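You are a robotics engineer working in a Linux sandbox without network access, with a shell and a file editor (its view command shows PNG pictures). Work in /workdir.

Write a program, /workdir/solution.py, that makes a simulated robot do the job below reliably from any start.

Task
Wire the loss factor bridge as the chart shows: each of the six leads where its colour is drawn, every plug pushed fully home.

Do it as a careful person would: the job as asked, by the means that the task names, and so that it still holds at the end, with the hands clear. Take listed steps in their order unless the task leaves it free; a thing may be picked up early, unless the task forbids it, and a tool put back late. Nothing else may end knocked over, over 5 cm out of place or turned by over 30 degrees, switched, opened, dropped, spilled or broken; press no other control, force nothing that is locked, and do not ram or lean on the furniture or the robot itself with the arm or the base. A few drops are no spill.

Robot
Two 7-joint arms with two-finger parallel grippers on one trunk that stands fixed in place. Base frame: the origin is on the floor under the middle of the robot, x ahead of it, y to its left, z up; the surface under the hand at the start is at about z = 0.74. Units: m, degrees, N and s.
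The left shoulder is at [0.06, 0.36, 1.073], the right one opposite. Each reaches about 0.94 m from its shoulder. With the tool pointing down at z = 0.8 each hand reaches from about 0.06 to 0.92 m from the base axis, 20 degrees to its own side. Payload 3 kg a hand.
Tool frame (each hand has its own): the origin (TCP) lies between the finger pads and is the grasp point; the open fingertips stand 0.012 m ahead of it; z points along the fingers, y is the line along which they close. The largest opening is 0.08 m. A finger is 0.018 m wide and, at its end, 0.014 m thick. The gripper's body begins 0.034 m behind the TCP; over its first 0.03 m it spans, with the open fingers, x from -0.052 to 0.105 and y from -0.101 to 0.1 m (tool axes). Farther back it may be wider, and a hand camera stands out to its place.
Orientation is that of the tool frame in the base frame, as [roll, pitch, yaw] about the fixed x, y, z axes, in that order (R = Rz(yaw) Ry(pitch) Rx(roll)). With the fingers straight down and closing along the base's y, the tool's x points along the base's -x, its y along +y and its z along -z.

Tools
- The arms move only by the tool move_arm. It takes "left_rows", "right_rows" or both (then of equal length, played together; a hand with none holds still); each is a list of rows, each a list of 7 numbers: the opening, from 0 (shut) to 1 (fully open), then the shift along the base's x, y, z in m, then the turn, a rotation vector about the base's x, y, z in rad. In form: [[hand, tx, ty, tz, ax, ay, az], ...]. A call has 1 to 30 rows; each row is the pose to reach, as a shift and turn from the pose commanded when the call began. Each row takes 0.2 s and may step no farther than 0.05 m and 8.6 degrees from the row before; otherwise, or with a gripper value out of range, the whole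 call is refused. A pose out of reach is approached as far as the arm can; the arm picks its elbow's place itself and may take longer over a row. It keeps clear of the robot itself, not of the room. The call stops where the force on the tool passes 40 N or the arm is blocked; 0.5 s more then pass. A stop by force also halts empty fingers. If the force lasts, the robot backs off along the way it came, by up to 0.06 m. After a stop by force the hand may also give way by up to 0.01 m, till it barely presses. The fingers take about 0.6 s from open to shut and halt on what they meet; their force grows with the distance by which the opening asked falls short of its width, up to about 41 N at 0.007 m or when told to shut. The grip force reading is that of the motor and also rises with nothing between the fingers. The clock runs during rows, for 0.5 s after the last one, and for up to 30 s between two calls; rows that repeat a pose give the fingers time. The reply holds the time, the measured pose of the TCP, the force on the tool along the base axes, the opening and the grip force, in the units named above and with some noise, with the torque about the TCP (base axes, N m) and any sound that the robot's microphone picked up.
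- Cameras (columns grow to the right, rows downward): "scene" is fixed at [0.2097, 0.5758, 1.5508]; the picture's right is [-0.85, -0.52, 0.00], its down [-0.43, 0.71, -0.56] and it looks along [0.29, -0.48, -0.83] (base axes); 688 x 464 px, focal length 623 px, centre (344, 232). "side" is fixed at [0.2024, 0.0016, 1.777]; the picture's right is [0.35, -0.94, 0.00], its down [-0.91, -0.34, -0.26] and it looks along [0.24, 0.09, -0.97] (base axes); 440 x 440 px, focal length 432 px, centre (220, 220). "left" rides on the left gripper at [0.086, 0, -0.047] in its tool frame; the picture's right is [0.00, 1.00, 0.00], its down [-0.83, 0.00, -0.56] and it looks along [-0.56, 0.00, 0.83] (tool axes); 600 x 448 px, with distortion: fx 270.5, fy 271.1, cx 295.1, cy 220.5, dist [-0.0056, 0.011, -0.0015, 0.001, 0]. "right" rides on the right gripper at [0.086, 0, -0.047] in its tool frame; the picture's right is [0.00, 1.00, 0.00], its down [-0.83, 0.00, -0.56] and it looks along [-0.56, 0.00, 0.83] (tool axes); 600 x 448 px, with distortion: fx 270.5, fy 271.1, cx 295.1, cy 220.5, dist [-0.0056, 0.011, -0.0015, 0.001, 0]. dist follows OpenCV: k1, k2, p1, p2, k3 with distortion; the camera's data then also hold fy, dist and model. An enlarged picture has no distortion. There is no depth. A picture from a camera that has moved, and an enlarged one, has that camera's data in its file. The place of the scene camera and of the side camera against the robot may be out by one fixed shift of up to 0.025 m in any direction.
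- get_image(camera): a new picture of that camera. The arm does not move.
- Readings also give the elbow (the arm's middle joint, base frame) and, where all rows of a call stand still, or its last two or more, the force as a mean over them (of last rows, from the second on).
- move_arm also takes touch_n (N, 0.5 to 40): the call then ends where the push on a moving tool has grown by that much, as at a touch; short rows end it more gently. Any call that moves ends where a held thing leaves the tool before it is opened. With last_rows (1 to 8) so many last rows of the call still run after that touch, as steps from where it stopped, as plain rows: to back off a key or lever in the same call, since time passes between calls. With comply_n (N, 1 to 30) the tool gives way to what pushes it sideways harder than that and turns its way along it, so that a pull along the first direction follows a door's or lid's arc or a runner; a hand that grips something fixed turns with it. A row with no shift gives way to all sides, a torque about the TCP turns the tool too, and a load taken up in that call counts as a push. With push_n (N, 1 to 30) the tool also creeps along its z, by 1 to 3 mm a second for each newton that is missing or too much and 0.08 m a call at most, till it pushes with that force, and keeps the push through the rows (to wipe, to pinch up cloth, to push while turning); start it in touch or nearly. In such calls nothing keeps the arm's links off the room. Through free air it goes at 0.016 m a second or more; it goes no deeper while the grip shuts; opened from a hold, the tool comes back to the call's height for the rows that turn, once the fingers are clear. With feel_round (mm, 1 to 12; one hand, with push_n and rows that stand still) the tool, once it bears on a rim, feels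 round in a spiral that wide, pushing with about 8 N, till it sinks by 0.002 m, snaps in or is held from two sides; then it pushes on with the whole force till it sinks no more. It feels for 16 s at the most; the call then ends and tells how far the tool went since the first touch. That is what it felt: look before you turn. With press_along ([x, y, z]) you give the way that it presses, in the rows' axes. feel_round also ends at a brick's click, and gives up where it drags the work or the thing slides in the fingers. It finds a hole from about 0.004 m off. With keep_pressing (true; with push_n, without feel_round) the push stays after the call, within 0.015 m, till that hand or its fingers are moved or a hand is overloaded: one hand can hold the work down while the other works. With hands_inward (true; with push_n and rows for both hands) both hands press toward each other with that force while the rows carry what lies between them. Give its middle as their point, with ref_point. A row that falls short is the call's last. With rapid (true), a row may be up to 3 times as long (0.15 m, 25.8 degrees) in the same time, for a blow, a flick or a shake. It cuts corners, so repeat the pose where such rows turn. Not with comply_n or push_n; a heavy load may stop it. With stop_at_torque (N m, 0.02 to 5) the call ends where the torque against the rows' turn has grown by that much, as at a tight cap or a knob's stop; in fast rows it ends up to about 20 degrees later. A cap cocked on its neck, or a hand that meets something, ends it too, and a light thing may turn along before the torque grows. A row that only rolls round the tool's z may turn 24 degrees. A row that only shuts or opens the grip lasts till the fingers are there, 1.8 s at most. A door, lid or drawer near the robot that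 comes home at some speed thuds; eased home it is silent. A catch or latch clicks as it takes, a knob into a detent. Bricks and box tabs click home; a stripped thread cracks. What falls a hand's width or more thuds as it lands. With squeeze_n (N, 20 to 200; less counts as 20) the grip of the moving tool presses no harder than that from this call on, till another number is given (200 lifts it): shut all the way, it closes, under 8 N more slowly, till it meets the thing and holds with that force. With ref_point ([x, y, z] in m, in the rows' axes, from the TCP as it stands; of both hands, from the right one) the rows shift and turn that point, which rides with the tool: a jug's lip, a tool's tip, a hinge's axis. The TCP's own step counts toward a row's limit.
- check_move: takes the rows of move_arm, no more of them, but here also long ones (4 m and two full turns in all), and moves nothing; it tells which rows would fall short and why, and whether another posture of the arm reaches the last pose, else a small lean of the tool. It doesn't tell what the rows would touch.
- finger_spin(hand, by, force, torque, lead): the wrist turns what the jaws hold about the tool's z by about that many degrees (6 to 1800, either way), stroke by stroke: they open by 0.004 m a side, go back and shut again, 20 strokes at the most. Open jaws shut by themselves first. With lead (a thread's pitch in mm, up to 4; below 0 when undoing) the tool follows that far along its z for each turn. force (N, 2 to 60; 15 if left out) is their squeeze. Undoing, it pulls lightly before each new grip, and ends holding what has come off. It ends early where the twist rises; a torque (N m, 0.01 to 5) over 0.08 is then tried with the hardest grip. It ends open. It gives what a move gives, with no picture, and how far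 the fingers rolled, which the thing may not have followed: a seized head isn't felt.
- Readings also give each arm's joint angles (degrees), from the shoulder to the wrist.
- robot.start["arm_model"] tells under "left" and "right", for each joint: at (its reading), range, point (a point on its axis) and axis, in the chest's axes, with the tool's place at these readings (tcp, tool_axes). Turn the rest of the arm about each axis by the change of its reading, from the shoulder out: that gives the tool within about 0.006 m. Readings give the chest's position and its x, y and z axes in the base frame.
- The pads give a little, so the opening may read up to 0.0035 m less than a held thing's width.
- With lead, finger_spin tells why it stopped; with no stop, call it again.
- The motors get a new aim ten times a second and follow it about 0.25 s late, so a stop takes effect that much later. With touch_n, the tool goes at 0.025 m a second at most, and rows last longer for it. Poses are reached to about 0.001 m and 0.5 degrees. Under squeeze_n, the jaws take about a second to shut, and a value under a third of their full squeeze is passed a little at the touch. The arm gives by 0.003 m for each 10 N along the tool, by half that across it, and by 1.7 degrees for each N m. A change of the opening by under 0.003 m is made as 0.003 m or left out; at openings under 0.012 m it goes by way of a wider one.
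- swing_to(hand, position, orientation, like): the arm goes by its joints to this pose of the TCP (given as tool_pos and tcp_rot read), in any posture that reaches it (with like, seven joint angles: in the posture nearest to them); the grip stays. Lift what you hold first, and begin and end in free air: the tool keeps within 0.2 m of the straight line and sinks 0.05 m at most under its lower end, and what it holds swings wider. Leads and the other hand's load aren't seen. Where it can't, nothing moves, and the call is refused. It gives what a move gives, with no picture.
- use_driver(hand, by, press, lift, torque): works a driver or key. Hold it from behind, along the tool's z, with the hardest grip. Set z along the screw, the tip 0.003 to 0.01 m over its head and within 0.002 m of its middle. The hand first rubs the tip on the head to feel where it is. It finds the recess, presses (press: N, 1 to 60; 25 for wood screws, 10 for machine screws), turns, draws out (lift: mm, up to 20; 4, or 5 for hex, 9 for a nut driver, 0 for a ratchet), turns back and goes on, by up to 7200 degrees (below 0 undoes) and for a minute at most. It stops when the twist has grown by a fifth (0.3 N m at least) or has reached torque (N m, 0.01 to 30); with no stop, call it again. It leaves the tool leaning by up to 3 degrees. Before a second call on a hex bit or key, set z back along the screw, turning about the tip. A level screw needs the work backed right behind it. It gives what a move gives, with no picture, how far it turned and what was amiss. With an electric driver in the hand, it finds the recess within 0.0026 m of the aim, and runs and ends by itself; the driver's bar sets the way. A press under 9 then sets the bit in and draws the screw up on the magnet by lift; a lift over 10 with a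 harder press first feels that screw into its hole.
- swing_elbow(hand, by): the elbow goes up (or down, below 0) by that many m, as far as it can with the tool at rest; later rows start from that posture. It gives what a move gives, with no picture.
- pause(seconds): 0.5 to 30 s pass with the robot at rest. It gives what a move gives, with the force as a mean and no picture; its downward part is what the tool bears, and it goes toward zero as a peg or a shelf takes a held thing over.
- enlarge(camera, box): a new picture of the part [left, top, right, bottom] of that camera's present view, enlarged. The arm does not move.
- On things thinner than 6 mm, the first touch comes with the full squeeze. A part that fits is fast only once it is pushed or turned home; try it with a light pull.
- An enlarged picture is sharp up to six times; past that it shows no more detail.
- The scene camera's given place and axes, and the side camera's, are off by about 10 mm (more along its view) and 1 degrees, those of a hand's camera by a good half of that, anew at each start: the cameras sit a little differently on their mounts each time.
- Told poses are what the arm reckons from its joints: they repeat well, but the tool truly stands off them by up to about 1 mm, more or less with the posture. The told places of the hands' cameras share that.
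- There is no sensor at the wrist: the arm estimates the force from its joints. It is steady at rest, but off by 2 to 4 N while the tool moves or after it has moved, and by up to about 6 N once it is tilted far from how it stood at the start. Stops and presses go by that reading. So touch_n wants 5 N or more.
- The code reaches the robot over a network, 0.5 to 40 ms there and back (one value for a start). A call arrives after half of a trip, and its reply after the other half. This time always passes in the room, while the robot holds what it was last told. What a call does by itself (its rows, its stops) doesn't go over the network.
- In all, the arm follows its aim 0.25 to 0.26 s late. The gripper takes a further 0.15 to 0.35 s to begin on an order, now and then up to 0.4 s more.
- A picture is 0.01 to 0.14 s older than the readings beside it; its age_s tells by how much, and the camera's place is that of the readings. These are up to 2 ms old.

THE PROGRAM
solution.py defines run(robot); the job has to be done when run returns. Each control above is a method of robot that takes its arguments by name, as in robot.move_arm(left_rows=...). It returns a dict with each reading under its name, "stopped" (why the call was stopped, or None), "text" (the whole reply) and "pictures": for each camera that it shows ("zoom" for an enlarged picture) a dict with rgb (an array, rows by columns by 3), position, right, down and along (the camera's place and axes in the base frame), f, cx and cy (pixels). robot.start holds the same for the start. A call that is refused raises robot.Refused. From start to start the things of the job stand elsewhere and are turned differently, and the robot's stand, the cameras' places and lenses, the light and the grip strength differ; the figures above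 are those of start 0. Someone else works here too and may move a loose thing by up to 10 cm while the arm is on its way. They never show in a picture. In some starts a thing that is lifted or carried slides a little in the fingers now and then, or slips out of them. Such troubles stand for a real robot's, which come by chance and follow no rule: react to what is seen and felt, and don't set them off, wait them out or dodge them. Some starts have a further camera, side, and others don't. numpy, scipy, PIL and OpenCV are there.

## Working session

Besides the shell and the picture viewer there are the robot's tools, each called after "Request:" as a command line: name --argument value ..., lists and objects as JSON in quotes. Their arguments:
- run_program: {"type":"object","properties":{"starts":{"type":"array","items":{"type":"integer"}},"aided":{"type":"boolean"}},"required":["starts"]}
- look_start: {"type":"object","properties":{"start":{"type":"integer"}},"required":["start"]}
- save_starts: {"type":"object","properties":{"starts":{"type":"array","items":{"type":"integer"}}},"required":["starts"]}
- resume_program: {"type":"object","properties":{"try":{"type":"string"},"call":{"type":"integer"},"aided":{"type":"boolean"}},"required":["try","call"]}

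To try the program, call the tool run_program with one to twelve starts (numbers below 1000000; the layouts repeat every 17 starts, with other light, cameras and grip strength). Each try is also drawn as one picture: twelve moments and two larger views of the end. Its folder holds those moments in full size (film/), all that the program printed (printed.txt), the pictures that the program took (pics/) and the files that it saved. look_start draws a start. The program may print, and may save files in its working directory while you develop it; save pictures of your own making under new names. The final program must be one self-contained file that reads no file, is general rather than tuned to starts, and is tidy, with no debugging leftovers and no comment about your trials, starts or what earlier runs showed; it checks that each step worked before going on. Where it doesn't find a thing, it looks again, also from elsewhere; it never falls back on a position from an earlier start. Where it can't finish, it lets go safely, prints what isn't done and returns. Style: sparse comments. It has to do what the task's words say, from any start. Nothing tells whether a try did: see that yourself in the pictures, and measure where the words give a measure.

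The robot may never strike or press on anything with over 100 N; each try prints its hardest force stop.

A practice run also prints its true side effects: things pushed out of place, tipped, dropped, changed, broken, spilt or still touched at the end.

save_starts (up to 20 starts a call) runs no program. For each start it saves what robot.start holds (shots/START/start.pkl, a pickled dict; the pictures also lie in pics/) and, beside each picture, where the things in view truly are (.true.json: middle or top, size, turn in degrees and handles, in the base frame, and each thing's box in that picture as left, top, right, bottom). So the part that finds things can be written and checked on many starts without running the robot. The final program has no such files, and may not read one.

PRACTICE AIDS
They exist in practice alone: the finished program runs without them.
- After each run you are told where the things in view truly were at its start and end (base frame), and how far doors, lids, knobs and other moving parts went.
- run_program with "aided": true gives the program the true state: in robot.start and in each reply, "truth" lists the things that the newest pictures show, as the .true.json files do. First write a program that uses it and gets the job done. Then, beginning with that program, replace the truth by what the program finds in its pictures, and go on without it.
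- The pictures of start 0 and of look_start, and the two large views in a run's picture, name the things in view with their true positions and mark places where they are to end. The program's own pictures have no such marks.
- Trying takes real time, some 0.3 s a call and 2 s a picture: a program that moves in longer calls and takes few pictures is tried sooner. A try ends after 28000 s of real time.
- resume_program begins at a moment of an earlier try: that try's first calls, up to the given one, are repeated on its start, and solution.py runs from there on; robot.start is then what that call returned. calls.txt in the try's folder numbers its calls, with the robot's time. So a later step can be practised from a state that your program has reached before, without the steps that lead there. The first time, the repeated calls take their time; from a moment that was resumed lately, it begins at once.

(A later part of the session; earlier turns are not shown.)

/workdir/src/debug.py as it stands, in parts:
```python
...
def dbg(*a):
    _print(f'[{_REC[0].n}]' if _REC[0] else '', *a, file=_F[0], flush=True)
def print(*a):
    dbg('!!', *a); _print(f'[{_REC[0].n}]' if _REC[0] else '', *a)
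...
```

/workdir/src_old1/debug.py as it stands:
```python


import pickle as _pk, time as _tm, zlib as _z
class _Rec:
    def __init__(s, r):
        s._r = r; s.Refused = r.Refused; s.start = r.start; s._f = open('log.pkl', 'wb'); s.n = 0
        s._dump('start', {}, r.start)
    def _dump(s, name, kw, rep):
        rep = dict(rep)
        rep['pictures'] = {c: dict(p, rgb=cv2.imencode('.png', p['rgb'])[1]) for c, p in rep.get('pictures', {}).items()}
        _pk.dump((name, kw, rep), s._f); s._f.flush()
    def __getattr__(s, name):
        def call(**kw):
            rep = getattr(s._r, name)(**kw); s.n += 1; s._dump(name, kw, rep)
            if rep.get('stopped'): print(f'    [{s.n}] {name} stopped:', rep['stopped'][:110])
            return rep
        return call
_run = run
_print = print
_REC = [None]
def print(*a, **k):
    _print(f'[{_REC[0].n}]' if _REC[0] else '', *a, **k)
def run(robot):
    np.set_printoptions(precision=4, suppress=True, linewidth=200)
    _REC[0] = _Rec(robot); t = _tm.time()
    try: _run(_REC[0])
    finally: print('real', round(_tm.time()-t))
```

```bash
cd /workdir && python sm.py 014 | cut -c1-520; python sm.py 015 | cut -c1-520
```

```text
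014_start1 65:S9l(-5,36,-15°>-14,42) 86:S11l(-7,30,-10°>-14,34) 108:P0l 145:P3l 179:P2l 227:P6r 265:P5r 302:P4r 340:S8r(-7,-3,-10°>-18,-3) <0/35/-7 c7t> 366:P8r 409:P10r 452:S1r(-10,-29,15°>-13,-6) 479:P7r 530:P1l 576:S11l(-14,34,5°>-26,3) [583! the yellow plug slipped out of the left hand] 608:S11l(-14,34,10°>-26,3) 655:S9l(-19,34,45°>-14,8) 690:P11r 734:P9r(70°) N=12 [814! All six leads are wired.] real 1741 sim 1045.8
014_start10 63:S9l(-17,25,15°>-14,42) sx3 102:T11l(-13,21,-20°>-19,18) <0/22/0 c3> <gap2.3> 115:<lost posture left> 124:P5l 163:P0l sx3 216:P3l 257:P2l 310:P8r s 374:P6r(-125°) 413:P4r 469:P10r 514:S1r(-6,-30,30°>-12,-4) 542:P7r 595:P1l 650:S11l(-15,24,40°>-22,-14) 655:<LIFT> [657! the yellow plug slipped out of the left hand] 683:S11l(-14,24,35°>-26,-10) 688:<LIFT> 731:P11r 772:P9r [788! the yellow plug does not sit well in the fingers] 802:P9r N=12 [882! All six leads are wired.] real 1876 sim 1138.2
014_start11 64:S9l(-11,34,0°>-12,42) 87:S11l(-11,28,0°>-10,36) 109:P0l 143:P3l 179:P2l 219:P5l 267:P6l(-65°) 325:P4l 374:P10r 411:P8r 469:S1r(-10,-32,-10°>-26,-6) 497:P7r 547:P1l(70°) 594:S11l(-10,36,5°>-14,9) 627:S9l(-12,41,50°>-10,14) 663:P11r 712:P9l(75°) <gap13.7> [752! socket 10 is empty] sx4 786:P9r 792:T9r(-3,-16,4°>-20,-16) <gap2.6> 812:P9r N=12 [892! All six leads are wired.] real 1870 sim 1166.0
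014_start15 68:S9l(-20,27,0°>-10,42) 95:<cannot come over > 101:S11l(-20,21,-45°>-10,34) 117:<lost posture left> 125:P0l 165:P3l 202:P2l 250:P5r 312:P6r(-95°) 351:P4r 387:P10r 429:T8r(-6,-7,5°>-12,-4) <0/22/0 c5> 435:P8r 481:S1r(-9,-31,-15°>-26,2) 512:P7r 566:P1l(65°) 612:S11l(-10,35,0°>-26,4) 647:S9l(-16,35,40°>-13,9) 682:P11r 740:P9r(70°) N=12 [820! All six leads are wired.] real 1684 sim 1047.6
014_start16 63:S9l(-3,39,25°>-10,42) 85:P0l 120:P3l 155:P2l 191:P5l 230:P6l 279:P8r 315:P4r 375:P10r [416! cannot shift 1] 427:S7r(-8,-38,-80°>-14,9) 432:<LIFT> 484:P1l 566:P7r(-170°) 630:S9l(-9,43,30°>-22,-12) 635:<LIFT> sx6 715:P11r sx6 807:P9r(85°) N=12 [892! All six leads are wired.] real 1926 sim 1153.1
014_start2 65:S9l(-16,34,-15°>-12,42) sx3 100:S11l(-18,27,-15°>-10,36) [109! the left arm did not get through: out of reach] 128:S7r(-15,-34,5°>-10,-39) 150:S1r(-16,-28,10°>-12,-32) 168:<lost posture left> sx3 189:P0l 236:P8r 282:P6l 322:P3l 357:P5l 394:P2l 449:P4l 513:P10r 557:S1r(-12,-32,0°>-13,-6) [566! the blue plug slipped out of the right hand] 581:S1r(-15,-19,30°>-12,-6) 609:P7r 659:P1l 705:S11l(-10,32,0°>-13,9) 738:S9l(-12,41,50°>-10,14) 773:P11r 821:P9l(70°) N=12 [901! All six leads are wired.] real 1795 s
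014_start3 64:S9l(-5,35,0°>-12,42) 86:S11l(-5,28,0°>-10,36) 108:P0l 148:P3l 185:P2l 224:P5l 274:P8r 320:T6l(-5,2,-15°>-14,-2) <0/22/0 c6> 327:T6l(-5,2,-15°>-10,9) <0/22/0 c6> <gap1.5> 340:<lost posture left> 349:P6l 407:P4l 474:P10r 532:S1r(-14,-30,10°>-26,2) 579:P7r 627:P1l(70°) 672:S11l(-10,36,5°>-14,9) 706:S9l(-12,41,50°>-10,14) 742:P11r 790:P9l(70°) N=12 [867! All six leads are wired.] real 1838 sim 1152.8
014_start8 62:S9l(-12,36,-25°>-14,42) 83:S11l(-14,30,-20°>-14,34) 106:P0l 140:P3l 180:P2l 218:P5l 253:P6l <0/35/0 c5t> 259:S6l(-12,4,-25°>-16,2) <0/35/0 c5t> 281:P6l 320:P8l 358:P4l 421:P10r 476:S1r(0,-36,0°>-13,-6) 506:P7r 552:P1l 598:S11l(-14,34,0°>-26,3) 633:S9l(-20,34,45°>-13,9) 668:P11r 717:P9l(65°) N=12 [821! All six leads are wired.] real 1679 sim 1042.6
015_start17 64:S9l(-9,38,-15°>-10,44) 85:S11l(-10,32,-15°>-10,36) 107:P3l 148:P0l 190:P2l 227:P6l 264:P5l 310:P8r 347:P4r 409:P10r 456:S1r(-2,-36,15°>-12,-6) 487:P7r 537:P1l 586:S11l(-10,36,0°>-14,9) 621:S9l(-11,41,50°>-10,14) 654:P11r 712:P9r(65°) N=12 [796! All six leads are wired.] real 1709 sim 1021.1
015_start21 63:S9l(-8,37,-5°>-14,42) 84:S11l(-9,31,-5°>-14,34) 109:S7r(-16,-26,-5°>-14,-39) 133:S1r(-16,-19,25°>-14,-32) 162:P0l 208:S6l(-17,5,-75°>-22,4) 233:P2l 278:P3l(-65°) 317:P5l 359:P6l 409:P8r 447:T4r(-2,-21,-35°>-13,-15) <gap2.8> 478:P4l 545:P10r 600:S1r(-14,-32,-5°>-12,-6) 629:P7r 677:P1l 727:S11l(-14,34,5°>-25,4) 763:S9l(-18,36,45°>-19,24) 803:S11l(-24,4,-50°>-20,-16) 848:P9l 898:P11r N=12 [979! All six leads are wired.] real 2114 sim 1286.5
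015_start22 63:S9l(-13,33,-10°>-14,42) 85:S11l(-14,27,-10°>-14,34) 106:P0l 145:P2l 183:P3l 219:P5l 261:P6l 316:P8r 367:P4l 433:P10r 493:T1r(3,-35,-30°>-16,-21) <0/22/0 c4> <gap2.0> 530:S1l(-16,-21,-35°>-14,10) 565:P7r 615:P1l 662:S11l(-14,34,0°>-26,3) 698:S9l(-19,34,45°>-14,9) 731:P11r 784:P9l(70°) N=12 [863! All six leads are wired.] real 1718 sim 1086.4
015_start23 70:S9r(-16,34,-15°>-10,38) 114:S11r(-17,28,-15°>-12,32) 145:P0l 184:P2l 223:S3l(-10,19,-10°>-14,15) <0/35/0 c4t> [230! the red plug slipped out of the left hand] s 253:P3l sx3 319:P6r(-90°) 361:P5r 399:P4r 440:P10r 484:T8r(-1,-8,-65°>-13,-8) <0/22/0 c11> [487! cannot shift 8] [492! cannot shift 8] 496:S1r(-7,-30,-10°>-13,-6) 519:T8r(-1,-8,-65°>-25,0) <0/22/0 c7> 525:T8r(-1,-8,-65°>-18,-2) <0/22/0 c8> 531:T8r(-1,-8,-65°>-25,0) <0/22/0 c6> [534! the fingers could not come down round the green lead] 544:T8
015_start24 63:S9l(-6,36,0°>-14,42) 85:S11l(-6,29,0°>-14,34) 109:P0l 149:P3l 188:P2l 227:P5l 270:P6l 317:P8r 364:P4l 430:P10r 486:T1r(2,-37,-15°>-16,-22) <0/22/0 c3> <gap2.3> 513:S1r(-15,-23,-15°>-12,-4) 541:P7r 591:P1l 637:S11l(-14,35,10°>-26,3) 674:S9l(-20,34,45°>-13,9) 709:P11r 756:P9l(65°) [795! the left arm did not get through: stopped in row 2 (left hand): the force on the tool c] sx4 828:T9r(-2,-16,0°>-20,-16) <gap0.0> [833! the yellow lead was not gripped well] 841:T9r(-2,-16,0°>-20,-16) <gap0.0> [846! the 
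015_start26 64:P0l 104:P6l sx6 179:P3l sx6 257:T2l(-2,6,-50°>-10,4) [260! cannot shift 2] 264:P5l sx6 344:T2l(-2,6,-50°>-10,2) <0/22/0 c10> <gap2.6> [352! the left arm did not get through: stopped in row 2 (left hand): the force on the tool c] 363:P2l 408:P4r 447:P8r 503:P10r [519! the red plug has slid too far in the fingers] 554:P10r 599:T1r(0,-33,-15°>-14,-21) <gap3.1> 621:S7r(-2,-40,-15°>-14,-21) 659:S1l(-15,-16,15°>-13,9) 704:P1l 750:P7r(-80°) 805:S11l(-7,33,-30°>-24,6) 842:S9l(-8,34,30°>-13,10) 876:P11r 933:P
015_start29 sx6 94:P0l 139:P3l 175:P2l 223:P5r 282:P6r(-90°) 325:P4r [340! the red plug has slid too far in the fingers] 353:P4r 391:P10r 430:P8r [459! the green plug has slid too far in the fingers] 471:P8r 516:S1r(-8,-36,35°>-10,-4) 548:P7r 601:P1l [644! cannot shift 11] [644! cannot shift 9] [644! cannot shift 11] 655:S9l(3,41,25°>-10,40) <180/35/21 c5> [692! cannot shift 11] 702:S9l(-10,42,50°>-10,-15) 707:<LIFT> 752:P11r 809:P9l N=12 [888! All six leads are wired.] real 2057 sim 1157.5
015_start30 61:S9l(-17,34,-15°>-14,42) 84:S11l(-18,28,-15°>-12,36) 111:S7r(-17,-35,-25°>-10,-39) 134:S1r(-14,-29,-30°>-12,-32) 161:P0l 199:P2l sx3 252:P3l 289:P6l 328:P5l 365:P8l 403:P4l 471:P10r 510:T1r(-9,-26,-75°>-19,-20) <0/22/0 c6> 536:S7r(-13,-37,-50°>-13,9) 541:<LIFT> [543! the blue plug slipped out of the right hand] 571:S7r(-12,-36,-55°>-13,9) 576:<LIFT> 634:P1l 690:P7r 740:S11l(-14,36,0°>-13,9) 773:S9l(-15,41,55°>-10,34) 802:S9l(-10,35,25°>-10,15) 834:P11r 884:P9l(75°) [912! the yellow plug has slid too f
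015_start31 64:S9l(-14,35,-35°>-14,42) 89:S11l(-18,29,-35°>-13,34) 113:P0l 151:P3l 190:P2l 228:P5l 267:T6l(-5,0,-20°>-13,0) <0/22/0 c4> <gap2.5> 287:T6l(-13,1,-45°>-18,8) <gap2.9> 318:P8r 363:P6l 411:P4r 468:P10r 520:S1l(-18,-31,-10°>-16,6) 557:P7r(-65°) 608:P1l 655:S11l(-13,34,0°>-26,3) 692:S9l(-20,34,45°>-13,9) 726:P11r 784:P9r(65°) [820! the yellow plug slipped out of the right hand] sx2 834:T9r(-3,-15,5°>-20,-16) <gap2.5> 855:P9r N=12 [938! All six leads are wired.] real 1923 sim 1196.2
```

```bash
cd /workdir && f(){ awk -v a=$2 -v b=$3 '{n=substr($1,2)+0; if(n>=a&&n<=b)print}' runs/$1/dbg.txt | cut -c1-170; echo; }; f 014_start11 712 753; f 015_start24 756 800; f 015_start31 784 822; f 015_start30 884 914
```

```text
[712] PLUG yellow [-0.122  0.13 ] 75 -> 9 left
[713]    fit [0.505 0.195 0.755] yaw 76.9 pitch -10.0 agree 0.65 1.00 score 1.62
[713]    grip ('RearGrip', 0, 35, 0, -0.002, 0.0045, False, 0.52) 3.49
[716]    gap 0.0137 25.6 [0. 0. 0.] [ 2.4 -0.6 -0.7]
[727]    hole 2 [-0.7 -0.4 -0.4]
[728]    held: along 0.3 across -0.1 up 1.7 yaw -0.1 pitch -11.2 agree 0.92 0.98
[730]    pre [-3.4 -0.2  0. ] [-0.5  2.  -0.5] [0.3728, 0.3161, 1.155]
[731]     move_arm stopped: stopped in row 6 (left hand): the force on the tool changed by as much as was asked; the commanded pose now lies on the row's line
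[731]    stage1 [ 0.2 -0.8 -0.5] [-0.6 -0.2 -0.4]
[732]       push 2.9 mm -1.6 N [2.9 0.9 0.3] [ 1.1  1.8 -1.1] None
[733]       push 5.8 mm 0.2 N [5.8 0.3 0.6] [-0.7  0.2 -0.1] None
[734]       push 9.4 mm 0.6 N [9.4 0.3 0.3] [-1.1  1.6  0.6] None
[735]       push 10.2 mm 1.0 N [10.2  0.6  0.5] [-1.5  1.2 -0.6] None
[736]       push 12.3 mm 1.9 N [12.3  0.1 -0.5] [-2.4  1.4 -0.7] None
[737]       push 13.4 mm 1.3 N [13.4  0.7  0.1] [-1.8  1.4 -0.8] None
[738]       push 15.4 mm 0.7 N [15.4  0.  -0.2] [-1.2  1.2 -2.3] None
[739]       push 16.5 mm 0.3 N [16.5  0.5  0.1] [-0.8  1.7 -1.5] None
[740]       push 18.1 mm 0.0 N [18.1  0.6  0. ] [-0.5  1.8 -1.2] None
[741]       push 19.2 mm 0.0 N [19.2 -0.1 -0.1] [-0.5  0.3 -0.8] None
[742]       push 20.0 mm 2.1 N [20.   0.2 -0.1] [-2.6 -0.4 -1. ] None
[743]       push 20.0 mm 4.6 N [20.   0.2 -0.1] [-5.1 -0.5 -1.1] None
[744]       push 20.0 mm 9.8 N [20.   0.2 -0.1] [-10.3   2.3  -0.7] None
[745]       push 20.0 mm 13.9 N [20.   0.2  0. ] [-14.4   5.6   0.5] None
[746]       push 20.0 mm 17.2 N [20.   0.2  0. ] [-17.7   5.8   0.4] None
[747]       push 20.0 mm 20.9 N [20.   0.2  0. ] [-21.4   8.5   1.1] None
[752]    seated 9 [-2.4  0.2  0. ] agree 0.27
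[752] !! socket 10 is empty

[756] PLUG yellow [-0.158  0.067] 65 -> 9 left
[757]    fit [0.519 0.132 0.75 ] yaw 66.9 pitch -4.4 agree 0.97 1.00 score 1.61
[757]    grip ('RearGrip', 0, 35, 0, -0.006, 0.0045, False, 0.53) 0.42
[760]    gap 0.0147 32.8 [ 0.  0. -0.] [-0.2  2.3  1.3]
[772]    hole 2 [-0.1 -0.2 -0.7]
[773]    held: along 0.1 across -0.1 up -1.0 yaw 0.1 pitch -2.5 agree 0.95 1.00
[775]    pre [-3.   0.4 -0.7] [-0.8  0.1 -0.7] [0.3812, 0.325, 1.1221]
[776]     move_arm stopped: stopped in row 7 (left hand): the force on the tool changed by as much as was asked; the commanded pose now lies on the row's line
[776]    stage1 [ 5.7 -0.6  0.1] [ 0.6  0.4 -0.5]
[777]       push 5.9 mm 4.7 N [ 5.9 -0.7  0.2] [-5.5  2.8  1.1] None
[778]       push 8.1 mm 6.9 N [ 8.1 -0.7  0.3] [-7.7  4.3  1.4] None
[779]       push 9.1 mm 12.1 N [ 9.1 -1.   0.3] [-12.9   6.    1.6] None
[780]       push 9.3 mm 15.3 N [ 9.3 -1.1  0.2] [-16.1   7.    2. ] None
[781]       push 9.6 mm 18.0 N [ 9.6 -1.2  0.2] [-18.8   7.9   2.7] None
[782]       push 9.8 mm 20.4 N [ 9.8 -1.5  0.1] [-21.2   9.5   2.4] None
[783]       push 10.7 mm 21.9 N [10.7 -1.4 -0.1] [-22.7   9.2   2.6] None
[784]       push 12.1 mm 22.4 N [12.1 -1.3 -0.2] [-23.2   9.3   2.5] None
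[785]       push 13.3 mm 22.7 N [13.3 -1.2 -0.2] [-23.5   9.5   1.4] None
[786]       push 14.8 mm 22.4 N [14.8 -1.2 -0.3] [-23.2  10.6   2.2] None
[787]       push 16.0 mm 21.3 N [16.  -1.3 -0.3] [-22.1  10.1   2.6] None
[788]       push 17.2 mm 23.9 N [17.2 -1.2 -0.4] [-24.7  11.2   2.6] None
[789]       push 19.3 mm 24.3 N [19.3 -1.  -0.3] [-25.1  10.1   2.8] None
[790]       push 21.7 mm 20.4 N [21.7 -0.9 -0.3] [-21.2   9.7   2.9] None
[791]       push 23.1 mm 21.9 N [23.1 -0.8 -0.6] [-22.7  10.4   2.6] snap
[792]       push 23.5 mm 25.9 N [23.5 -0.9 -0.6] [-26.7  12.2   3.6] None
[795]     move_arm stopped: stopped in row 2 (left hand): the force on the tool changed by as much as was asked; the commanded pose now lies on the row's line
[795] !! the left arm did not get through: stopped in row 2 (left hand): the force on the tool changed by as much as was asked; the commanded pose now lies on the row's l
[797] search 0 []

[784] PLUG yellow [-0.168  0.066] 65 -> 9 right
[785]    fit [0.509 0.082 0.752] yaw 63.3 pitch -3.8 agree 0.41 1.00 score 1.59
[785]    grip ('RearGrip', 0, 35, 0, -0.006, 0.0045, False, 0.42) 0.42
[788]    gap 0.0151 26.5 [-0.     0.001  0.001] [-0.1  0.3  0.4]
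[799]    hole 2 [ 0.2  0.1 -0.3]
[800]    held: along 0.6 across 0.1 up -0.0 yaw 0.6 pitch 2.5 agree 0.97 0.85
[802]    pre [-2.9  0.5 -0.1] [-0.6  0.3 -1. ] [0.335, -0.5161, 1.1561]
[803]     move_arm stopped: stopped in row 4 (right hand): the force on the tool changed by as much as was asked; the commanded pose now lies on the row's lin
[803]    stage1 [ 1.3 -0.2 -0.3] [-1.7 -1.1  0.3]
[804]       push 1.4 mm 9.1 N [ 1.4  0.1 -0.4] [-9.7 -3.5  0.8] None
[805]       push 1.7 mm 14.7 N [ 1.7  1.3 -0.1] [-15.3  -2.9   1.4] None
[811]    hole 2 [-0.   0.1 -0.3]
[812]    held: along -0.4 across 0.0 up -0.4 yaw -2.6 pitch 5.2 agree 0.95 0.68
[814]    pre [-2.3 -0.2  0.2] [-0.6 -0.5  0.2] [0.335, -0.517, 1.1551]
[815]     move_arm stopped: stopped in row 5 (right hand): the force on the tool changed by as much as was asked; the commanded pose now lies on the row's lin
[815]    stage1 [1.6 0.5 0.2] [-0.9  0.4 -1.4]
[816]       push 1.6 mm 9.6 N [1.6 0.8 0. ] [-10.2  -2.5  -0.3] None
[817]     move_arm stopped: stopped in row 1 (right hand): the held thing left the tool; the commanded pose is now the measured one
[817]       push 7.9 mm -1.1 N [7.9 0.3 0.5] [ 0.5  0.4 -0.9] None
[820] !! the yellow plug slipped out of the right hand
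[822] search 0 []

[884] PLUG yellow [-0.124  0.129] 75 -> 9 left
[885]    fit [0.503 0.245 0.754] yaw 76.4 pitch -9.6 agree 0.50 0.98 score 1.62
[885]    grip ('RearGrip', 0, 35, 0, -0.006, 0.0045, False, 0.34) 3.35
[888]    gap 0.0146 35.2 [0.    0.001 0.   ] [ 1.5  0.9 -0.2]
[899]    hole 2 [ 0.2 -0.   0.4]
[900]    held: along 0.4 across 0.1 up 0.3 yaw -0.9 pitch -9.1 agree 1.00 0.85
[902]    pre [-3.1 -0.   0.3] [ 0.9  1.  -0.1] [0.3719, 0.356, 1.171]
[903]     move_arm stopped: stopped in row 6 (left hand): the force on the tool changed by as much as was asked; the commanded pose now lies on the row's line
[903]    stage1 [ 1.  -0.7  0.1] [-1.3  3.1  0.4]
[904]       push 1.1 mm 7.9 N [ 1.1 -0.5 -0.1] [-7.   4.8  1.1] None
[905]       push 1.1 mm 14.6 N [ 1.1 -1.2 -0.7] [-13.7   5.3   2.6] None
[911]    hole 2 [0.3 0.1 0.2]
[912]    held: along -0.3 across 0.3 up 0.8 yaw 0.3 pitch -13.3 agree 0.93 1.00
[912] !! the yellow plug has slid too far in the fingers
```

```bash
cd /workdir && cat > t40.py <<'E'
import re,glob,sys
import numpy as np
for f in sorted(glob.glob('runs/01[2-9]_start*/dbg.txt')+glob.glob('runs/02*_start*/dbg.txt')):
    if len(sys.argv)>1 and not any(('/'+a) in f for a in sys.argv[1:]): continue
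    out=[];cur=[];gf=0;pitch=0;gfs=[]
    def flush():
        global cur
        if cur:
            sn=[c for c in cur if c[2]]
            d=(sn[0] if sn else cur[-1])[0]; pk=max(c[1] for c in cur[:(cur.index(sn[0])+1 if sn else None)])
            out.append(f'{d:.0f}/{pk:.0f}'+('' if sn else f'!(p{pitch:.0f})'))
        cur=[]
    for l in open(f):
        if g:=re.search(r'push (\S+) mm (\S+) N.*(snap|None)',l): cur.append((float(g[1]),float(g[2]),g[3]=='snap'))
        elif 'move_arm stopped' not in l: 
            flush()
            if g:=re.search(r'gap (\S+) (\S+)',l): gfs.append(float(g[2]))
            if g:=re.search(r'held: .* pitch (\S+)',l): pitch=float(g[1])
    flush()
    print(f.split('/')[1][:12].replace('start',''),'g%.0f'%np.median(gfs),' '.join(out))
E
python t40.py 013 014 015 017
```

```text
013_10 g38 13/20 15/10 14/14 14/23 13/22 14/12 13/12 14/21 13/13 1/16!(p10) 13/13 14/18
013_12 g27 13/8 14/21 14/15 14/17 14/13 13/10 14/11 14/11 14/18 14/16 14/8 13/14
013_15 g25 15/13 13/12 13/16 14/17 15/14 13/7 14/22 14/18 15/17 13/17 14/18 14/17
013_4 g35 14/21 13/19 14/16 15/19 14/8 14/10 15/9 14/12 14/10 13/18 14/20 16/21
013_5 g27 13/19 15/10 14/14 13/18 13/8 15/11 14/6 13/10 14/12 13/10 13/14 15/20
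013_6 g26 14/16 14/21 13/16 14/20 14/20 14/17 13/10 14/19 14/19 12/16 14/17 14/19
013_7 g43 13/13 13/11 13/9 14/14 13/22 15/19 14/20 13/16 14/18 13/20 14/10 11/33!(p-3) 15/14
013_9 g29 14/17 14/7 13/12 13/14 13/11 14/19 13/14 15/17 13/18 14/21 14/18 13/15
014_1 g28 14/11 14/6 14/12 13/19 14/16 13/12 12/12 14/9 14/28 13/16 13/16 15/16
014_10 g38 15/21 14/10 13/16 14/19 14/18 14/13 13/12 14/21 13/12 13/13 14/17 14/18
014_11 g26 13/7 14/12 13/8 14/17 13/15 14/12 14/13 14/14 14/12 14/17 14/19 20/21!(p-11) 14/16
014_15 g25 14/12 14/12 13/13 14/19 14/16 14/8 14/27 14/21 14/16 14/15 13/19 13/18
014_16 g39 14/9 14/9 13/10 13/14 15/13 14/15 14/17 13/8 1/16!(p-12) 1/16!(p-12) 14/25 12/20 14/15 13/20
014_2 g27 14/11 13/10 13/8 14/10 13/11 14/16 14/13 14/18 13/6 15/10 14/13 14/21
014_3 g44 15/19 14/16 13/14 13/14 14/19 14/10 14/19 13/13 13/14 13/9 13/10 13/8
014_8 g28 13/11 15/27 13/16 14/10 13/11 14/16 15/15 13/8 12/8 14/9 13/12 26/22!(p-2) 14/27
015_17 g28 14/13 14/9 14/8 14/8 14/11 13/18 13/15 14/12 13/13 13/17 14/17 14/14
015_21 g28 14/9 13/16 14/15 14/12 14/11 14/19 15/15 12/11 14/10 15/14 13/13 14/12
015_22 g45 14/18 13/14 13/12 15/21 14/20 14/20 14/15 14/18 13/16 14/14 13/18 13/8
015_23 g34 15/18 14/17 16/21 13/21 14/15 13/15 14/16 14/19 23/26!(p-7) 13/22
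015_24 g33 14/17 14/17 14/20 14/25 14/11 14/12 15/15 27/21 14/9 14/8 14/7 23/24 15/24
015_26 g29 14/11 14/15 14/15 15/22 15/9 14/12 13/13 13/15 13/12 14/17 14/18 14/18
015_29 g30 13/9 14/15 13/12 13/8 13/15 14/14 14/11 0/15!(p9) 14/9 15/15 14/19 14/13 13/7
015_30 g35 13/17 14/9 13/11 14/16 14/13 14/18 13/12 14/9 13/22 14/11 14/19 1/15!(p-9) 14/18
015_31 g27 13/15 13/17 14/8 14/16 13/14 14/17 14/10 14/10 14/18 13/17 13/14 2/15!(p2) 8/10!(p5) 14/10
017_23 g34 13/17 13/19 14/13 15/23 14/16 13/14 2/16!(p-0) 13/19
017_24 g33 14/18 14/18 13/19 14/17 14/10 13/12 13/14 14/18 14/10 14/6 14/7 20/23
017_40 g39 15/9 13/13 14/20 14/12 14/21 13/9 14/17 13/17 14/14 14/14 14/14 14/9 15/12
017_41 g25 14/14 14/10 14/11 14/21 14/12 14/12 15/17 14/13 14/9 14/14 14/14 23/25
```

```bash
cd /workdir && cat t21.py; echo ----; cat t31.py; echo ----; cat ds.py; cat ed.py; cat src/debug.py
```

```text
# traces and tow grips on logged looks
import lib as S, ds, numpy as np, cv2, sys, time
from mont import mont
want=[a.split(':') for a in sys.argv[1:]]; ims=[];lab=[]
for run,call in want:
    D=[d for d in ds.items(run.replace('.','_start')) if d['kind']!='held' and d['call']<=int(call)][-4:]
    t=None
    for d in D:
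        v,row,cov=ds.unpack(S,d); t=t or S.Table(row); t.update(v,cov)
    pal=np.array([(220,40,40),(40,180,60),(40,80,230),(230,200,30),(0,0,0),(90,60,90),(170,170,170)],np.uint8); im=pal[t.kind].copy()
    t0=time.time()
    for p in t.plugs:
        c=np.stack(t.cell(t.trace(p))[::-1],1)
        for q in c: cv2.circle(im,tuple(map(int,q)),1,(255,255,255),-1)
        gs=[S.best_grip(t,D[-1]['filled'],p,k,[]) for k in S.TO_SHIFT]
        print(run,p.colour,np.round(row.local(p.middle),2),[g and round(float(g.cost),1) for g in gs])
        g=min((g for g in gs[6:] if g),key=lambda g:g.cost,default=None)
        if g: cv2.circle(im,tuple(map(int,t.cell(g.position)[::-1])),7,(255,0,255),2)
    print(time.time()-t0)
    ims.append(im[:, :]); lab.append(run)
mont(ims,2,'v/a.png',lab)
----
# crossings on logged looks, just before the given calls
import lib as S, ds, numpy as np, cv2, sys
from mont import mont
ims=[];lab=[]
for a in sys.argv[1:]:
    run,call=a.split(':')
    D=[d for d in ds.items(run.replace('.','_start')) if d['kind']!='held' and d['call']<=int(call)][-3:]
    t=None
    for d in D:
        v,row,cov=ds.unpack(S,d); t=t or S.Table(row); t.update(v,cov)
    pal=np.array([(220,40,40),(40,180,60),(40,80,230),(230,200,30),(0,0,0),(90,60,90),(170,170,170)],np.uint8); im=pal[t.kind].copy()
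    for p in t.plugs:
        co=t.trace(p); c=np.stack(t.cell(co)[::-1],1)
        for q in c[::2]: cv2.circle(im,tuple(map(int,q)),0,(255,255,255),-1)
        x=t.crossings(p); print(a,p.colour,len(co),np.round(x*1000).astype(int))
        for s in x: cv2.circle(im,tuple(map(int,c[min(int(round(s/0.005)),len(c)-1)])),8,(255,0,255),1)
    ims.append(cv2.resize(im[110:],None,fx=0.9,fy=0.9,interpolation=cv2.INTER_AREA)); lab.append(a)
mont(ims,2,'v/a.png',lab)
----
"""dataset of table pictures from logged runs: ds.py 011 012 -> ds/RUN.pkl"""
import sys,re,glob,pickle,os,numpy as np,cv2
from jl import loadq
os.makedirs('ds',exist_ok=True)
def nums(s): return np.array([float(v) for v in s.split()])
def build(run):
    mounts={};rows={};seated=[]
    for l in open(run+'/dbg.txt'):
        if g:=re.match(r'\[\d+\] (left|right) \d+ \S+ \[(.*?)\] \[(.*?)\] \[(.*?)\]',l):
            mounts[g[1]]=np.r_[np.radians(nums(g[2])),nums(g[3])/1000]; rows[g[1]]=nums(g[4])
        if g:=re.match(r'\[(\d+)\] +seated (\d+)',l): seated.append((int(g[1]),int(g[2])))
    L=loadq(run); out=[]
    for i,(n,kw,r) in enumerate(L):
        if n!='enlarge' or kw['camera'] not in mounts: continue
        h=kw['camera']; p=r['pictures']['zoom']
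        j=i
        while h+'_finger_gap' not in L[j][2]: j-=1
        q=L[j][2]; gap=q[h+'_finger_gap']
        look=kw['box']==[70,0,530,345]
        nxt=[c for c in seated if c[0]==i]
        if not look and (i<50 or nxt or p['along'][2]>-0.6): continue
        kind='look' if look else 'hover' if gap>0.02 else 'held'
        out.append(dict(run=run.split('/')[1].replace('_start','.'),call=i,kind=kind,pic=p,mount=mounts[h],row=rows['left'],pos=q[h+'_tool_pos'],rot=q[h+'_tcp_rot'],gap=gap,filled=sorted({s for c,s in seated if c<=i})))
    pickle.dump(out,open('ds/'+run.split('/')[1]+'.pkl','wb')); return out
def items(pat='*'):
    for f in sorted(glob.glob(f'ds/{pat}.pkl')): yield from pickle.load(open(f,'rb'))
def unpack(S,d):
    from scipy.spatial.transform import Rotation
    v=S.View(dict(d['pic'],rgb=cv2.imdecode(d['pic']['rgb'],1)),d['mount']); row=S.Row(d['row'])
    R=Rotation.from_euler('xyz',d['rot'],degrees=True).as_matrix()
    covers=[S.instruments(row)]+[np.array(d['pos'])+part@R.T for part in (*S.fingers(d['gap']),S.PALM)]+[S.home_plug(row,k).world(S.PLUG_BODY*1.2) for k in d['filled']]
    return v,row,covers
if __name__=='__main__':
    for a in sys.argv[1:]:
        for run in sorted(glob.glob(f'runs/{a}_start*')):
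            o=build(run); print(run,{k:sum(d['kind']==k for d in o) for k in('look','hover','held')})
def sub(path, old, new):
    path='/workdir/src/'+path
    s=open(path).read()
    assert s.count(old)==1, (path, s.count(old), old)
    open(path,'w').write(s.replace(old,new))
def between(path, start, end, new):
    """replace from the start marker up to (not including) the end marker (None = end of file)"""
    path='/workdir/src/'+path
    s=open(path).read()
    assert s.count(start)==1,(path,s.count(start),start)
    a=s.index(start); b=len(s) if end is None else s.index(end,a+1)
    open(path,'w').write(s[:a]+new+s[b:])


import pickle as _pk, time as _tm
class _Rec:
    def __init__(s, r):
        s._r = r; s.Refused = r.Refused; s.start = r.start; s._f = open('log.pkl', 'wb'); s.k = 0; s.n = 0; s.t = 0
        s._dump('start', {}, r.start)
    def _dump(s, name, kw, rep):
        rep = dict(rep)
        rep['pictures'] = {c: dict(p, rgb=cv2.imencode('.png', p['rgb'])[1]) for c, p in rep.get('pictures', {}).items()}
        _pk.dump((name, kw, rep), s._f); s._f.flush()
        if s._f.tell() > 25e6: s.k += 1; s._f = open(f'log{s.k}.pkl', 'wb')
    def __getattr__(s, name):
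        def call(**kw):
            try: rep = getattr(s._r, name)(**kw)
            except s.Refused as e:
                dbg('REFUSED', name, str(e)[:300]); raise
            s.n += 1; s._dump(name, kw, rep); s.t = rep.get('time_s', s.t)
            if rep.get('stopped'): dbg(f'    {name} stopped:', rep['stopped'][:130])
            return rep
        return call
_run = run
_print = print
_REC = [None]
_F = [None]
def dbg(*a):
    _print(f'[{_REC[0].n}]' if _REC[0] else '', *a, file=_F[0], flush=True)
def print(*a):
    dbg('!!', *a); _print(f'[{_REC[0].n}]' if _REC[0] else '', *a)
def run(robot):
    np.set_printoptions(precision=3, suppress=True, linewidth=200)
    _F[0] = open('dbg.txt', 'w')
    _REC[0] = _Rec(robot); t = _tm.time()
    try: _run(_REC[0])
    finally: dbg('real', round(_tm.time()-t), 'sim', _REC[0].t)
```

```bash
cd /workdir && cat src/10_base.py
```

```text
"""Wires the loss factor bridge: six leads, twelve plugs, as the chart shows."""
import contextlib
import functools
import itertools

import cv2
import numpy as np
from scipy import ndimage
from scipy.optimize import least_squares
from scipy.spatial.transform import Rotation

TABLE_Z = 0.74
SOCKET_Z = TABLE_Z + 0.040
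CARRY_Z = TABLE_Z + 0.085
TRAVEL_Z = TABLE_Z + 0.140
HOIST_Z = TABLE_Z + 0.580
UP = np.array([0.0, 0.0, 1.0])
SIDE = {"left": 1, "right": -1}
FULL_GAP = 0.08
ELBOW_OUT = 55
EASY_STRETCH = 0.235

# The sockets from left to right: capacitor 0-2, source 3-5, bridge 6-9, specimen 10-11.
SOCKET_COLOURS = ("red", "black", "black", "red", "red", "green", "black", "black", "green", "black", "red", "black")
WIRING = {(0, 3): "red", (2, 6): "black", (5, 8): "green", (4, 10): "red", (1, 7): "blue", (9, 11): "yellow"}
LEAD_OF = {socket: lead for lead in WIRING for socket in lead}
MATE = {socket: sum(lead) - socket for socket, lead in LEAD_OF.items()}
SOCKET_SPOTS = 0.286 - np.array([0, 42, 84, 155, 199, 243, 319, 361, 403, 445, 526, 572]) / 1000


class Trouble(Exception):
    """A step did not work."""


def unit(v):
    return np.asarray(v, float) / np.linalg.norm(v)


def wrap(angle):
    return (angle + 180.0) % 360.0 - 180.0


def heading(yaw):
    return np.array([np.cos(np.radians(yaw)), np.sin(np.radians(yaw)), 0.0])


def yaw_of(v):
    return float(np.degrees(np.arctan2(v[1], v[0])))


FINGERS_DOWN = np.diag([1.0, -1.0, -1.0])


def attitude(angles):
    """Tool axes for (yaw, tilt, roll): the camera side faces yaw and the fingers lean that way by tilt."""
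    yaw, tilt, roll = angles
    return Rotation.from_euler("ZXY", [yaw, roll, -tilt], degrees=True).as_matrix() @ FINGERS_DOWN


def angles_of(axes, near_yaw):
    yaw, roll, pitch = Rotation.from_matrix(axes @ FINGERS_DOWN).as_euler("ZXY", degrees=True)
    return np.array([near_yaw + wrap(yaw - near_yaw), -pitch, roll])


class View:
    """A picture with its camera model, corrected by the hand's measured camera mount."""

    def __init__(self, picture, mount):
        self.rgb = picture.get("rgb")
        self.told_axes = np.stack([picture["right"], picture["down"], picture["along"]], 1)
        self.told_position = np.array(picture["position"], float)
        self.focal = np.array([picture["f"], picture.get("fy", picture["f"])])
        self.centre = np.array([picture["cx"], picture["cy"]]) - 0.5
        self.dist = np.array(picture.get("dist", np.zeros(5)), float)
        self.set_mount(mount)

    def set_mount(self, mount):
        self.axes = self.told_axes @ Rotation.from_rotvec(mount[:3]).as_matrix()
        self.position = self.told_position + self.told_axes @ mount[3:]

    def project(self, points):
        local = (np.asarray(points, float) - self.position) @ self.axes
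        n = local[..., :2] / np.maximum(local[..., 2:], 1e-3)
        if self.dist.any():
            k1, k2, p1, p2, k3 = self.dist
            x, y = np.clip(n[..., 0], -2, 2), np.clip(n[..., 1], -2, 2)
            r2 = x * x + y * y
            gain = 1 + r2 * (k1 + r2 * (k2 + r2 * k3))
            n = np.stack([x * gain + 2 * p1 * x * y + p2 * (r2 + 2 * x * x),
                          y * gain + 2 * p2 * x * y + p1 * (r2 + 2 * y * y)], -1)
        return n * self.focal + self.centre

    def depth(self, points):
        return (np.asarray(points) - self.position) @ self.axes[:, 2]

    def rays(self, pixels):
        n = (np.asarray(pixels, float).reshape(-1, 1, 2) - self.centre) / self.focal
        n = cv2.undistortPoints(n, np.eye(3), self.dist).reshape(-1, 2)
        return np.c_[n, np.ones(len(n))] @ self.axes.T

    def on_level(self, pixels, z):
        d = self.rays(pixels)
        return self.position + d * ((z - self.position[2]) / np.minimum(d[:, 2], -1e-3))[:, None]

    def sees(self, points, margin=2):
        uv = self.project(points)
        rows, cols = self.rgb.shape[:2]
        return ((uv >= margin) & (uv <= np.array([cols, rows]) - 1 - margin)).all(-1)

    def sample(self, grid, image=None):
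        uv = self.project(grid).astype(np.float32)
        image = self.rgb if image is None else image
        return cv2.remap(image, uv[..., 0], uv[..., 1], cv2.INTER_LINEAR, borderMode=cv2.BORDER_REPLICATE)


class Arm:
    """One arm: keeps its commanded pose, moves it along straight lines and takes pictures."""

    def __init__(self, robot, name):
        self.robot, self.name, self.side = robot, name, SIDE[name]
        self.reply = robot.start
        self.angles = np.array([180.0 * self.side, 0.0, 0.0])
        self.sync()
        self.gap = min(self.read("finger_gap"), FULL_GAP)
        self.shoulder = np.add(robot.start["chest position"], robot.start["arm_model"][name]["point"][0])
        self.mount, self.row = np.zeros(6), None
        self.lens = robot.start["pictures"][name]
        camera = View(self.lens, self.mount)
        self.camera_at = (camera.position - self.position) @ self.axes()
        self.camera_axes = self.axes().T @ camera.axes

    def read(self, what):
        return self.reply[f"{self.name}_{what}"]

    def at(self):
        return np.array(self.read("tool_pos"))

    def axes(self):
        return Rotation.from_euler("xyz", self.read("tcp_rot"), degrees=True).as_matrix()

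    def force(self):
        return np.array(self.read("wrist_force"))

    def sync(self):
        self.position, self.angles = self.at(), angles_of(self.axes(), self.angles[0])

    def step_to(self, position, angles, gap):
        turn = Rotation.from_matrix(attitude(angles) @ attitude(self.angles).T).as_rotvec()
        return [float(v) for v in (gap / FULL_GAP, *(position - self.position), *turn)]

    def poses_along(self, waypoints, step, turn):
        poses, (p0, a0) = [], (self.position, self.angles)
        for p1, a1 in waypoints:
            p1 = p0 if p1 is None else np.array(p1, float)
            a1 = a0 if a1 is None else np.array(a1, float)
            n = int(np.ceil(max(np.linalg.norm(p1 - p0) / step, np.linalg.norm(a1 - a0) / turn, 1e-6)))
            poses += [(p0 + (p1 - p0) * k / n, a0 + (a1 - a0) * k / n) for k in range(1, n + 1)]
            p0, a0 = p1, a1
        return poses

    def stretch(self, position, angles):
        """The distance from the shoulder to the wrist, which shows how far the arm has to reach."""
        return np.linalg.norm(position - 0.207 * attitude(angles)[:, 2] - self.shoulder) - 0.088

    def in_reach(self, position, angles):
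        """Whether the arm, with its elbow out, should be able to hold the tool like this."""
        bearing = yaw_of(position - self.shoulder)
        return (0.17 < self.stretch(position, angles) < 0.69 and position[1] * self.side > -0.3
                and -65 < (angles[0] - bearing) * self.side < 270)

    def can_reach(self, position, angles):
        rows = [self.step_to(position, angles, self.gap)]
        text = self.robot.check_move(**{f"{self.name}_rows": rows})["text"]
        if "fall short" in text: dbg("   check", self.name, text[:260])  # DBG
        return "fall short" not in text

    def follow(self, waypoints, gap=None, step=0.04, turn=7.0, rest=1, pressing=False, **options):
        """Moves through (position, angles) waypoints; True if the last one was reached."""
        self.gap = self.gap if gap is None else gap
        poses = self.poses_along(waypoints, step, turn)
        poses += [poses[-1]] * rest
        reached = True
        while poses and reached:
            count = 30 if all(abs(a[0] - self.angles[0]) < 150 for _, a in poses[:30]) else 20
            batch, poses = poses[:count], poses[count:]
            rows = [self.step_to(p, a, self.gap) for p, a in batch]
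            self.reply = self.robot.move_arm(**{f"{self.name}_rows": rows}, **options)
            self.position, self.angles = batch[-1]
            off_turn = Rotation.from_matrix(self.axes() @ attitude(self.angles).T).magnitude()
            reached = not self.reply["stopped"] and np.linalg.norm(self.at() - self.position) < 0.015 and off_turn < 0.07
        if not (pressing and reached):
            self.sync()
        return reached

    def go(self, position=None, angles=None, **options):
        return self.follow([(position, angles)], **options)

    def camera(self, position=None, angles=None):
        """The camera model, without a picture, at the present or a given pose."""
        position = self.at() if position is None else position
        axes = self.axes() if angles is None else attitude(angles)
        right, down, along = (axes @ self.camera_axes).T
        return View(dict(self.lens, position=position + axes @ self.camera_at, right=right, down=down, along=along),
                    self.mount)

    def aimed(self, target, distance, angles, lift=0.0):
        """The TCP position at which the camera looks at target, which shows lift degrees above the middle."""
        axes = attitude(angles)
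        sight = axes @ self.camera_axes @ [0.0, -np.sin(np.radians(lift)), np.cos(np.radians(lift))]
        return np.asarray(target) - distance * sight - axes @ self.camera_at

    def picture(self, box=None):
        if box is None:
            return View(self.robot.get_image(camera=self.name)["pictures"][self.name], self.mount)
        return View(self.robot.enlarge(camera=self.name, box=box)["pictures"]["zoom"], self.mount)

    def close_up(self, points, margin):
        """An enlarged picture that holds the points with a margin in metres round them."""
        camera = self.camera()
        points = np.atleast_2d(points)
        uv = camera.project(points)
        pad = margin * camera.focal[0] / max(camera.depth(points).min(), 0.03)
        size = np.array(camera.rgb.shape[1::-1])
        extent = np.clip(uv.max(0) - uv.min(0) + 2 * pad, size / 6, size)
        corner = np.clip((uv.max(0) + uv.min(0) - extent) / 2, 0, size - extent)
        return self.picture([int(v) for v in (*corner, *(corner + extent))])

    def way_to(self, position, angles):
        """Waypoints that go up, across at a safe height and down."""
        position = np.array(position, float)
        way = [(np.r_[self.position[:2], TRAVEL_Z], None)] if self.position[2] < TRAVEL_Z - 0.005 else []
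        if position[2] < TRAVEL_Z:
            way.append((np.r_[position[:2], TRAVEL_Z], (angles[0], min(angles[1], 20), angles[2])))
        return way + [(position, angles)]

    def swivel(self):
        """How far the elbow is swung outwards round the line from shoulder to wrist, and its height at no swing."""
        model = self.robot.start["arm_model"][self.name]
        points, turns = np.array(model["point"]), np.radians(np.subtract(self.read("joint angles"), model["at"]))
        wrist = points[4]
        for k in (3, 2, 1, 0):
            wrist = points[k] + Rotation.from_rotvec(turns[k] * unit(model["axis"][k])).apply(wrist - points[k])
        line = unit(wrist - points[0])
        elbow = np.subtract(self.read("elbow"), self.reply["chest position"]) - points[0]
        up = unit(UP - line[2] * line)
        high, out = elbow @ up, self.side * elbow @ np.cross(up, line)
        return np.degrees(np.arctan2(out, high)), np.hypot(high, out) * up[2]

    def take_posture(self):
        """Swings the arm into the posture with the elbow out, in which the wrist has room on all sides."""
        spot, angles = np.array([0.45, 0.33 * self.side, 1.02]), (35 * self.side, 25, 0)
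        self.follow(self.way_to(spot, self.angles))
        try:
            self.reply = self.robot.swing_to(
                hand=self.name, position=spot.tolist(), like=[-107, 59, 119, 159, -79, 72, -83],
                orientation=Rotation.from_matrix(attitude(angles)).as_euler("xyz", degrees=True).tolist())
        except self.robot.Refused as refusal:
            raise Trouble(f"the {self.name} arm cannot change its posture: {refusal}") from None
        self.angles[0] = angles[0]
        self.sync()

    def keep_elbow_out(self):
        swivel, height = self.swivel()
        if swivel > 3 and abs(swivel - ELBOW_OUT) > 12:
            by = height * (np.cos(np.radians(ELBOW_OUT)) - np.cos(np.radians(swivel)))
            with contextlib.suppress(self.robot.Refused):
                self.reply = self.robot.swing_elbow(hand=self.name, by=float(by))
                self.sync()

    def travel(self, waypoints, rest=0, **options):
        """Follows the waypoints in short stages and keeps the elbow out; True if the last one was reached."""
        stages = self.poses_along(waypoints, 0.12, 30.0)
        for count, (position, angles) in enumerate(stages, 1):
            if count < len(stages) and position[2] > CARRY_Z - 0.005:
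                position = position + [np.clip(EASY_STRETCH - self.stretch(position, angles), 0, 0.06), 0, 0]
            self.keep_elbow_out()
            if not self.go(position, angles, rest=rest * (count == len(stages)), **options):
                return False
        return True

    def park(self):
        spot = np.array([0.48, 0.56 * self.side, 1.03])
        if np.linalg.norm(self.position - spot) > 0.02:
            self.travel(self.way_to(spot, (25 * self.side, 20, 0)))
```

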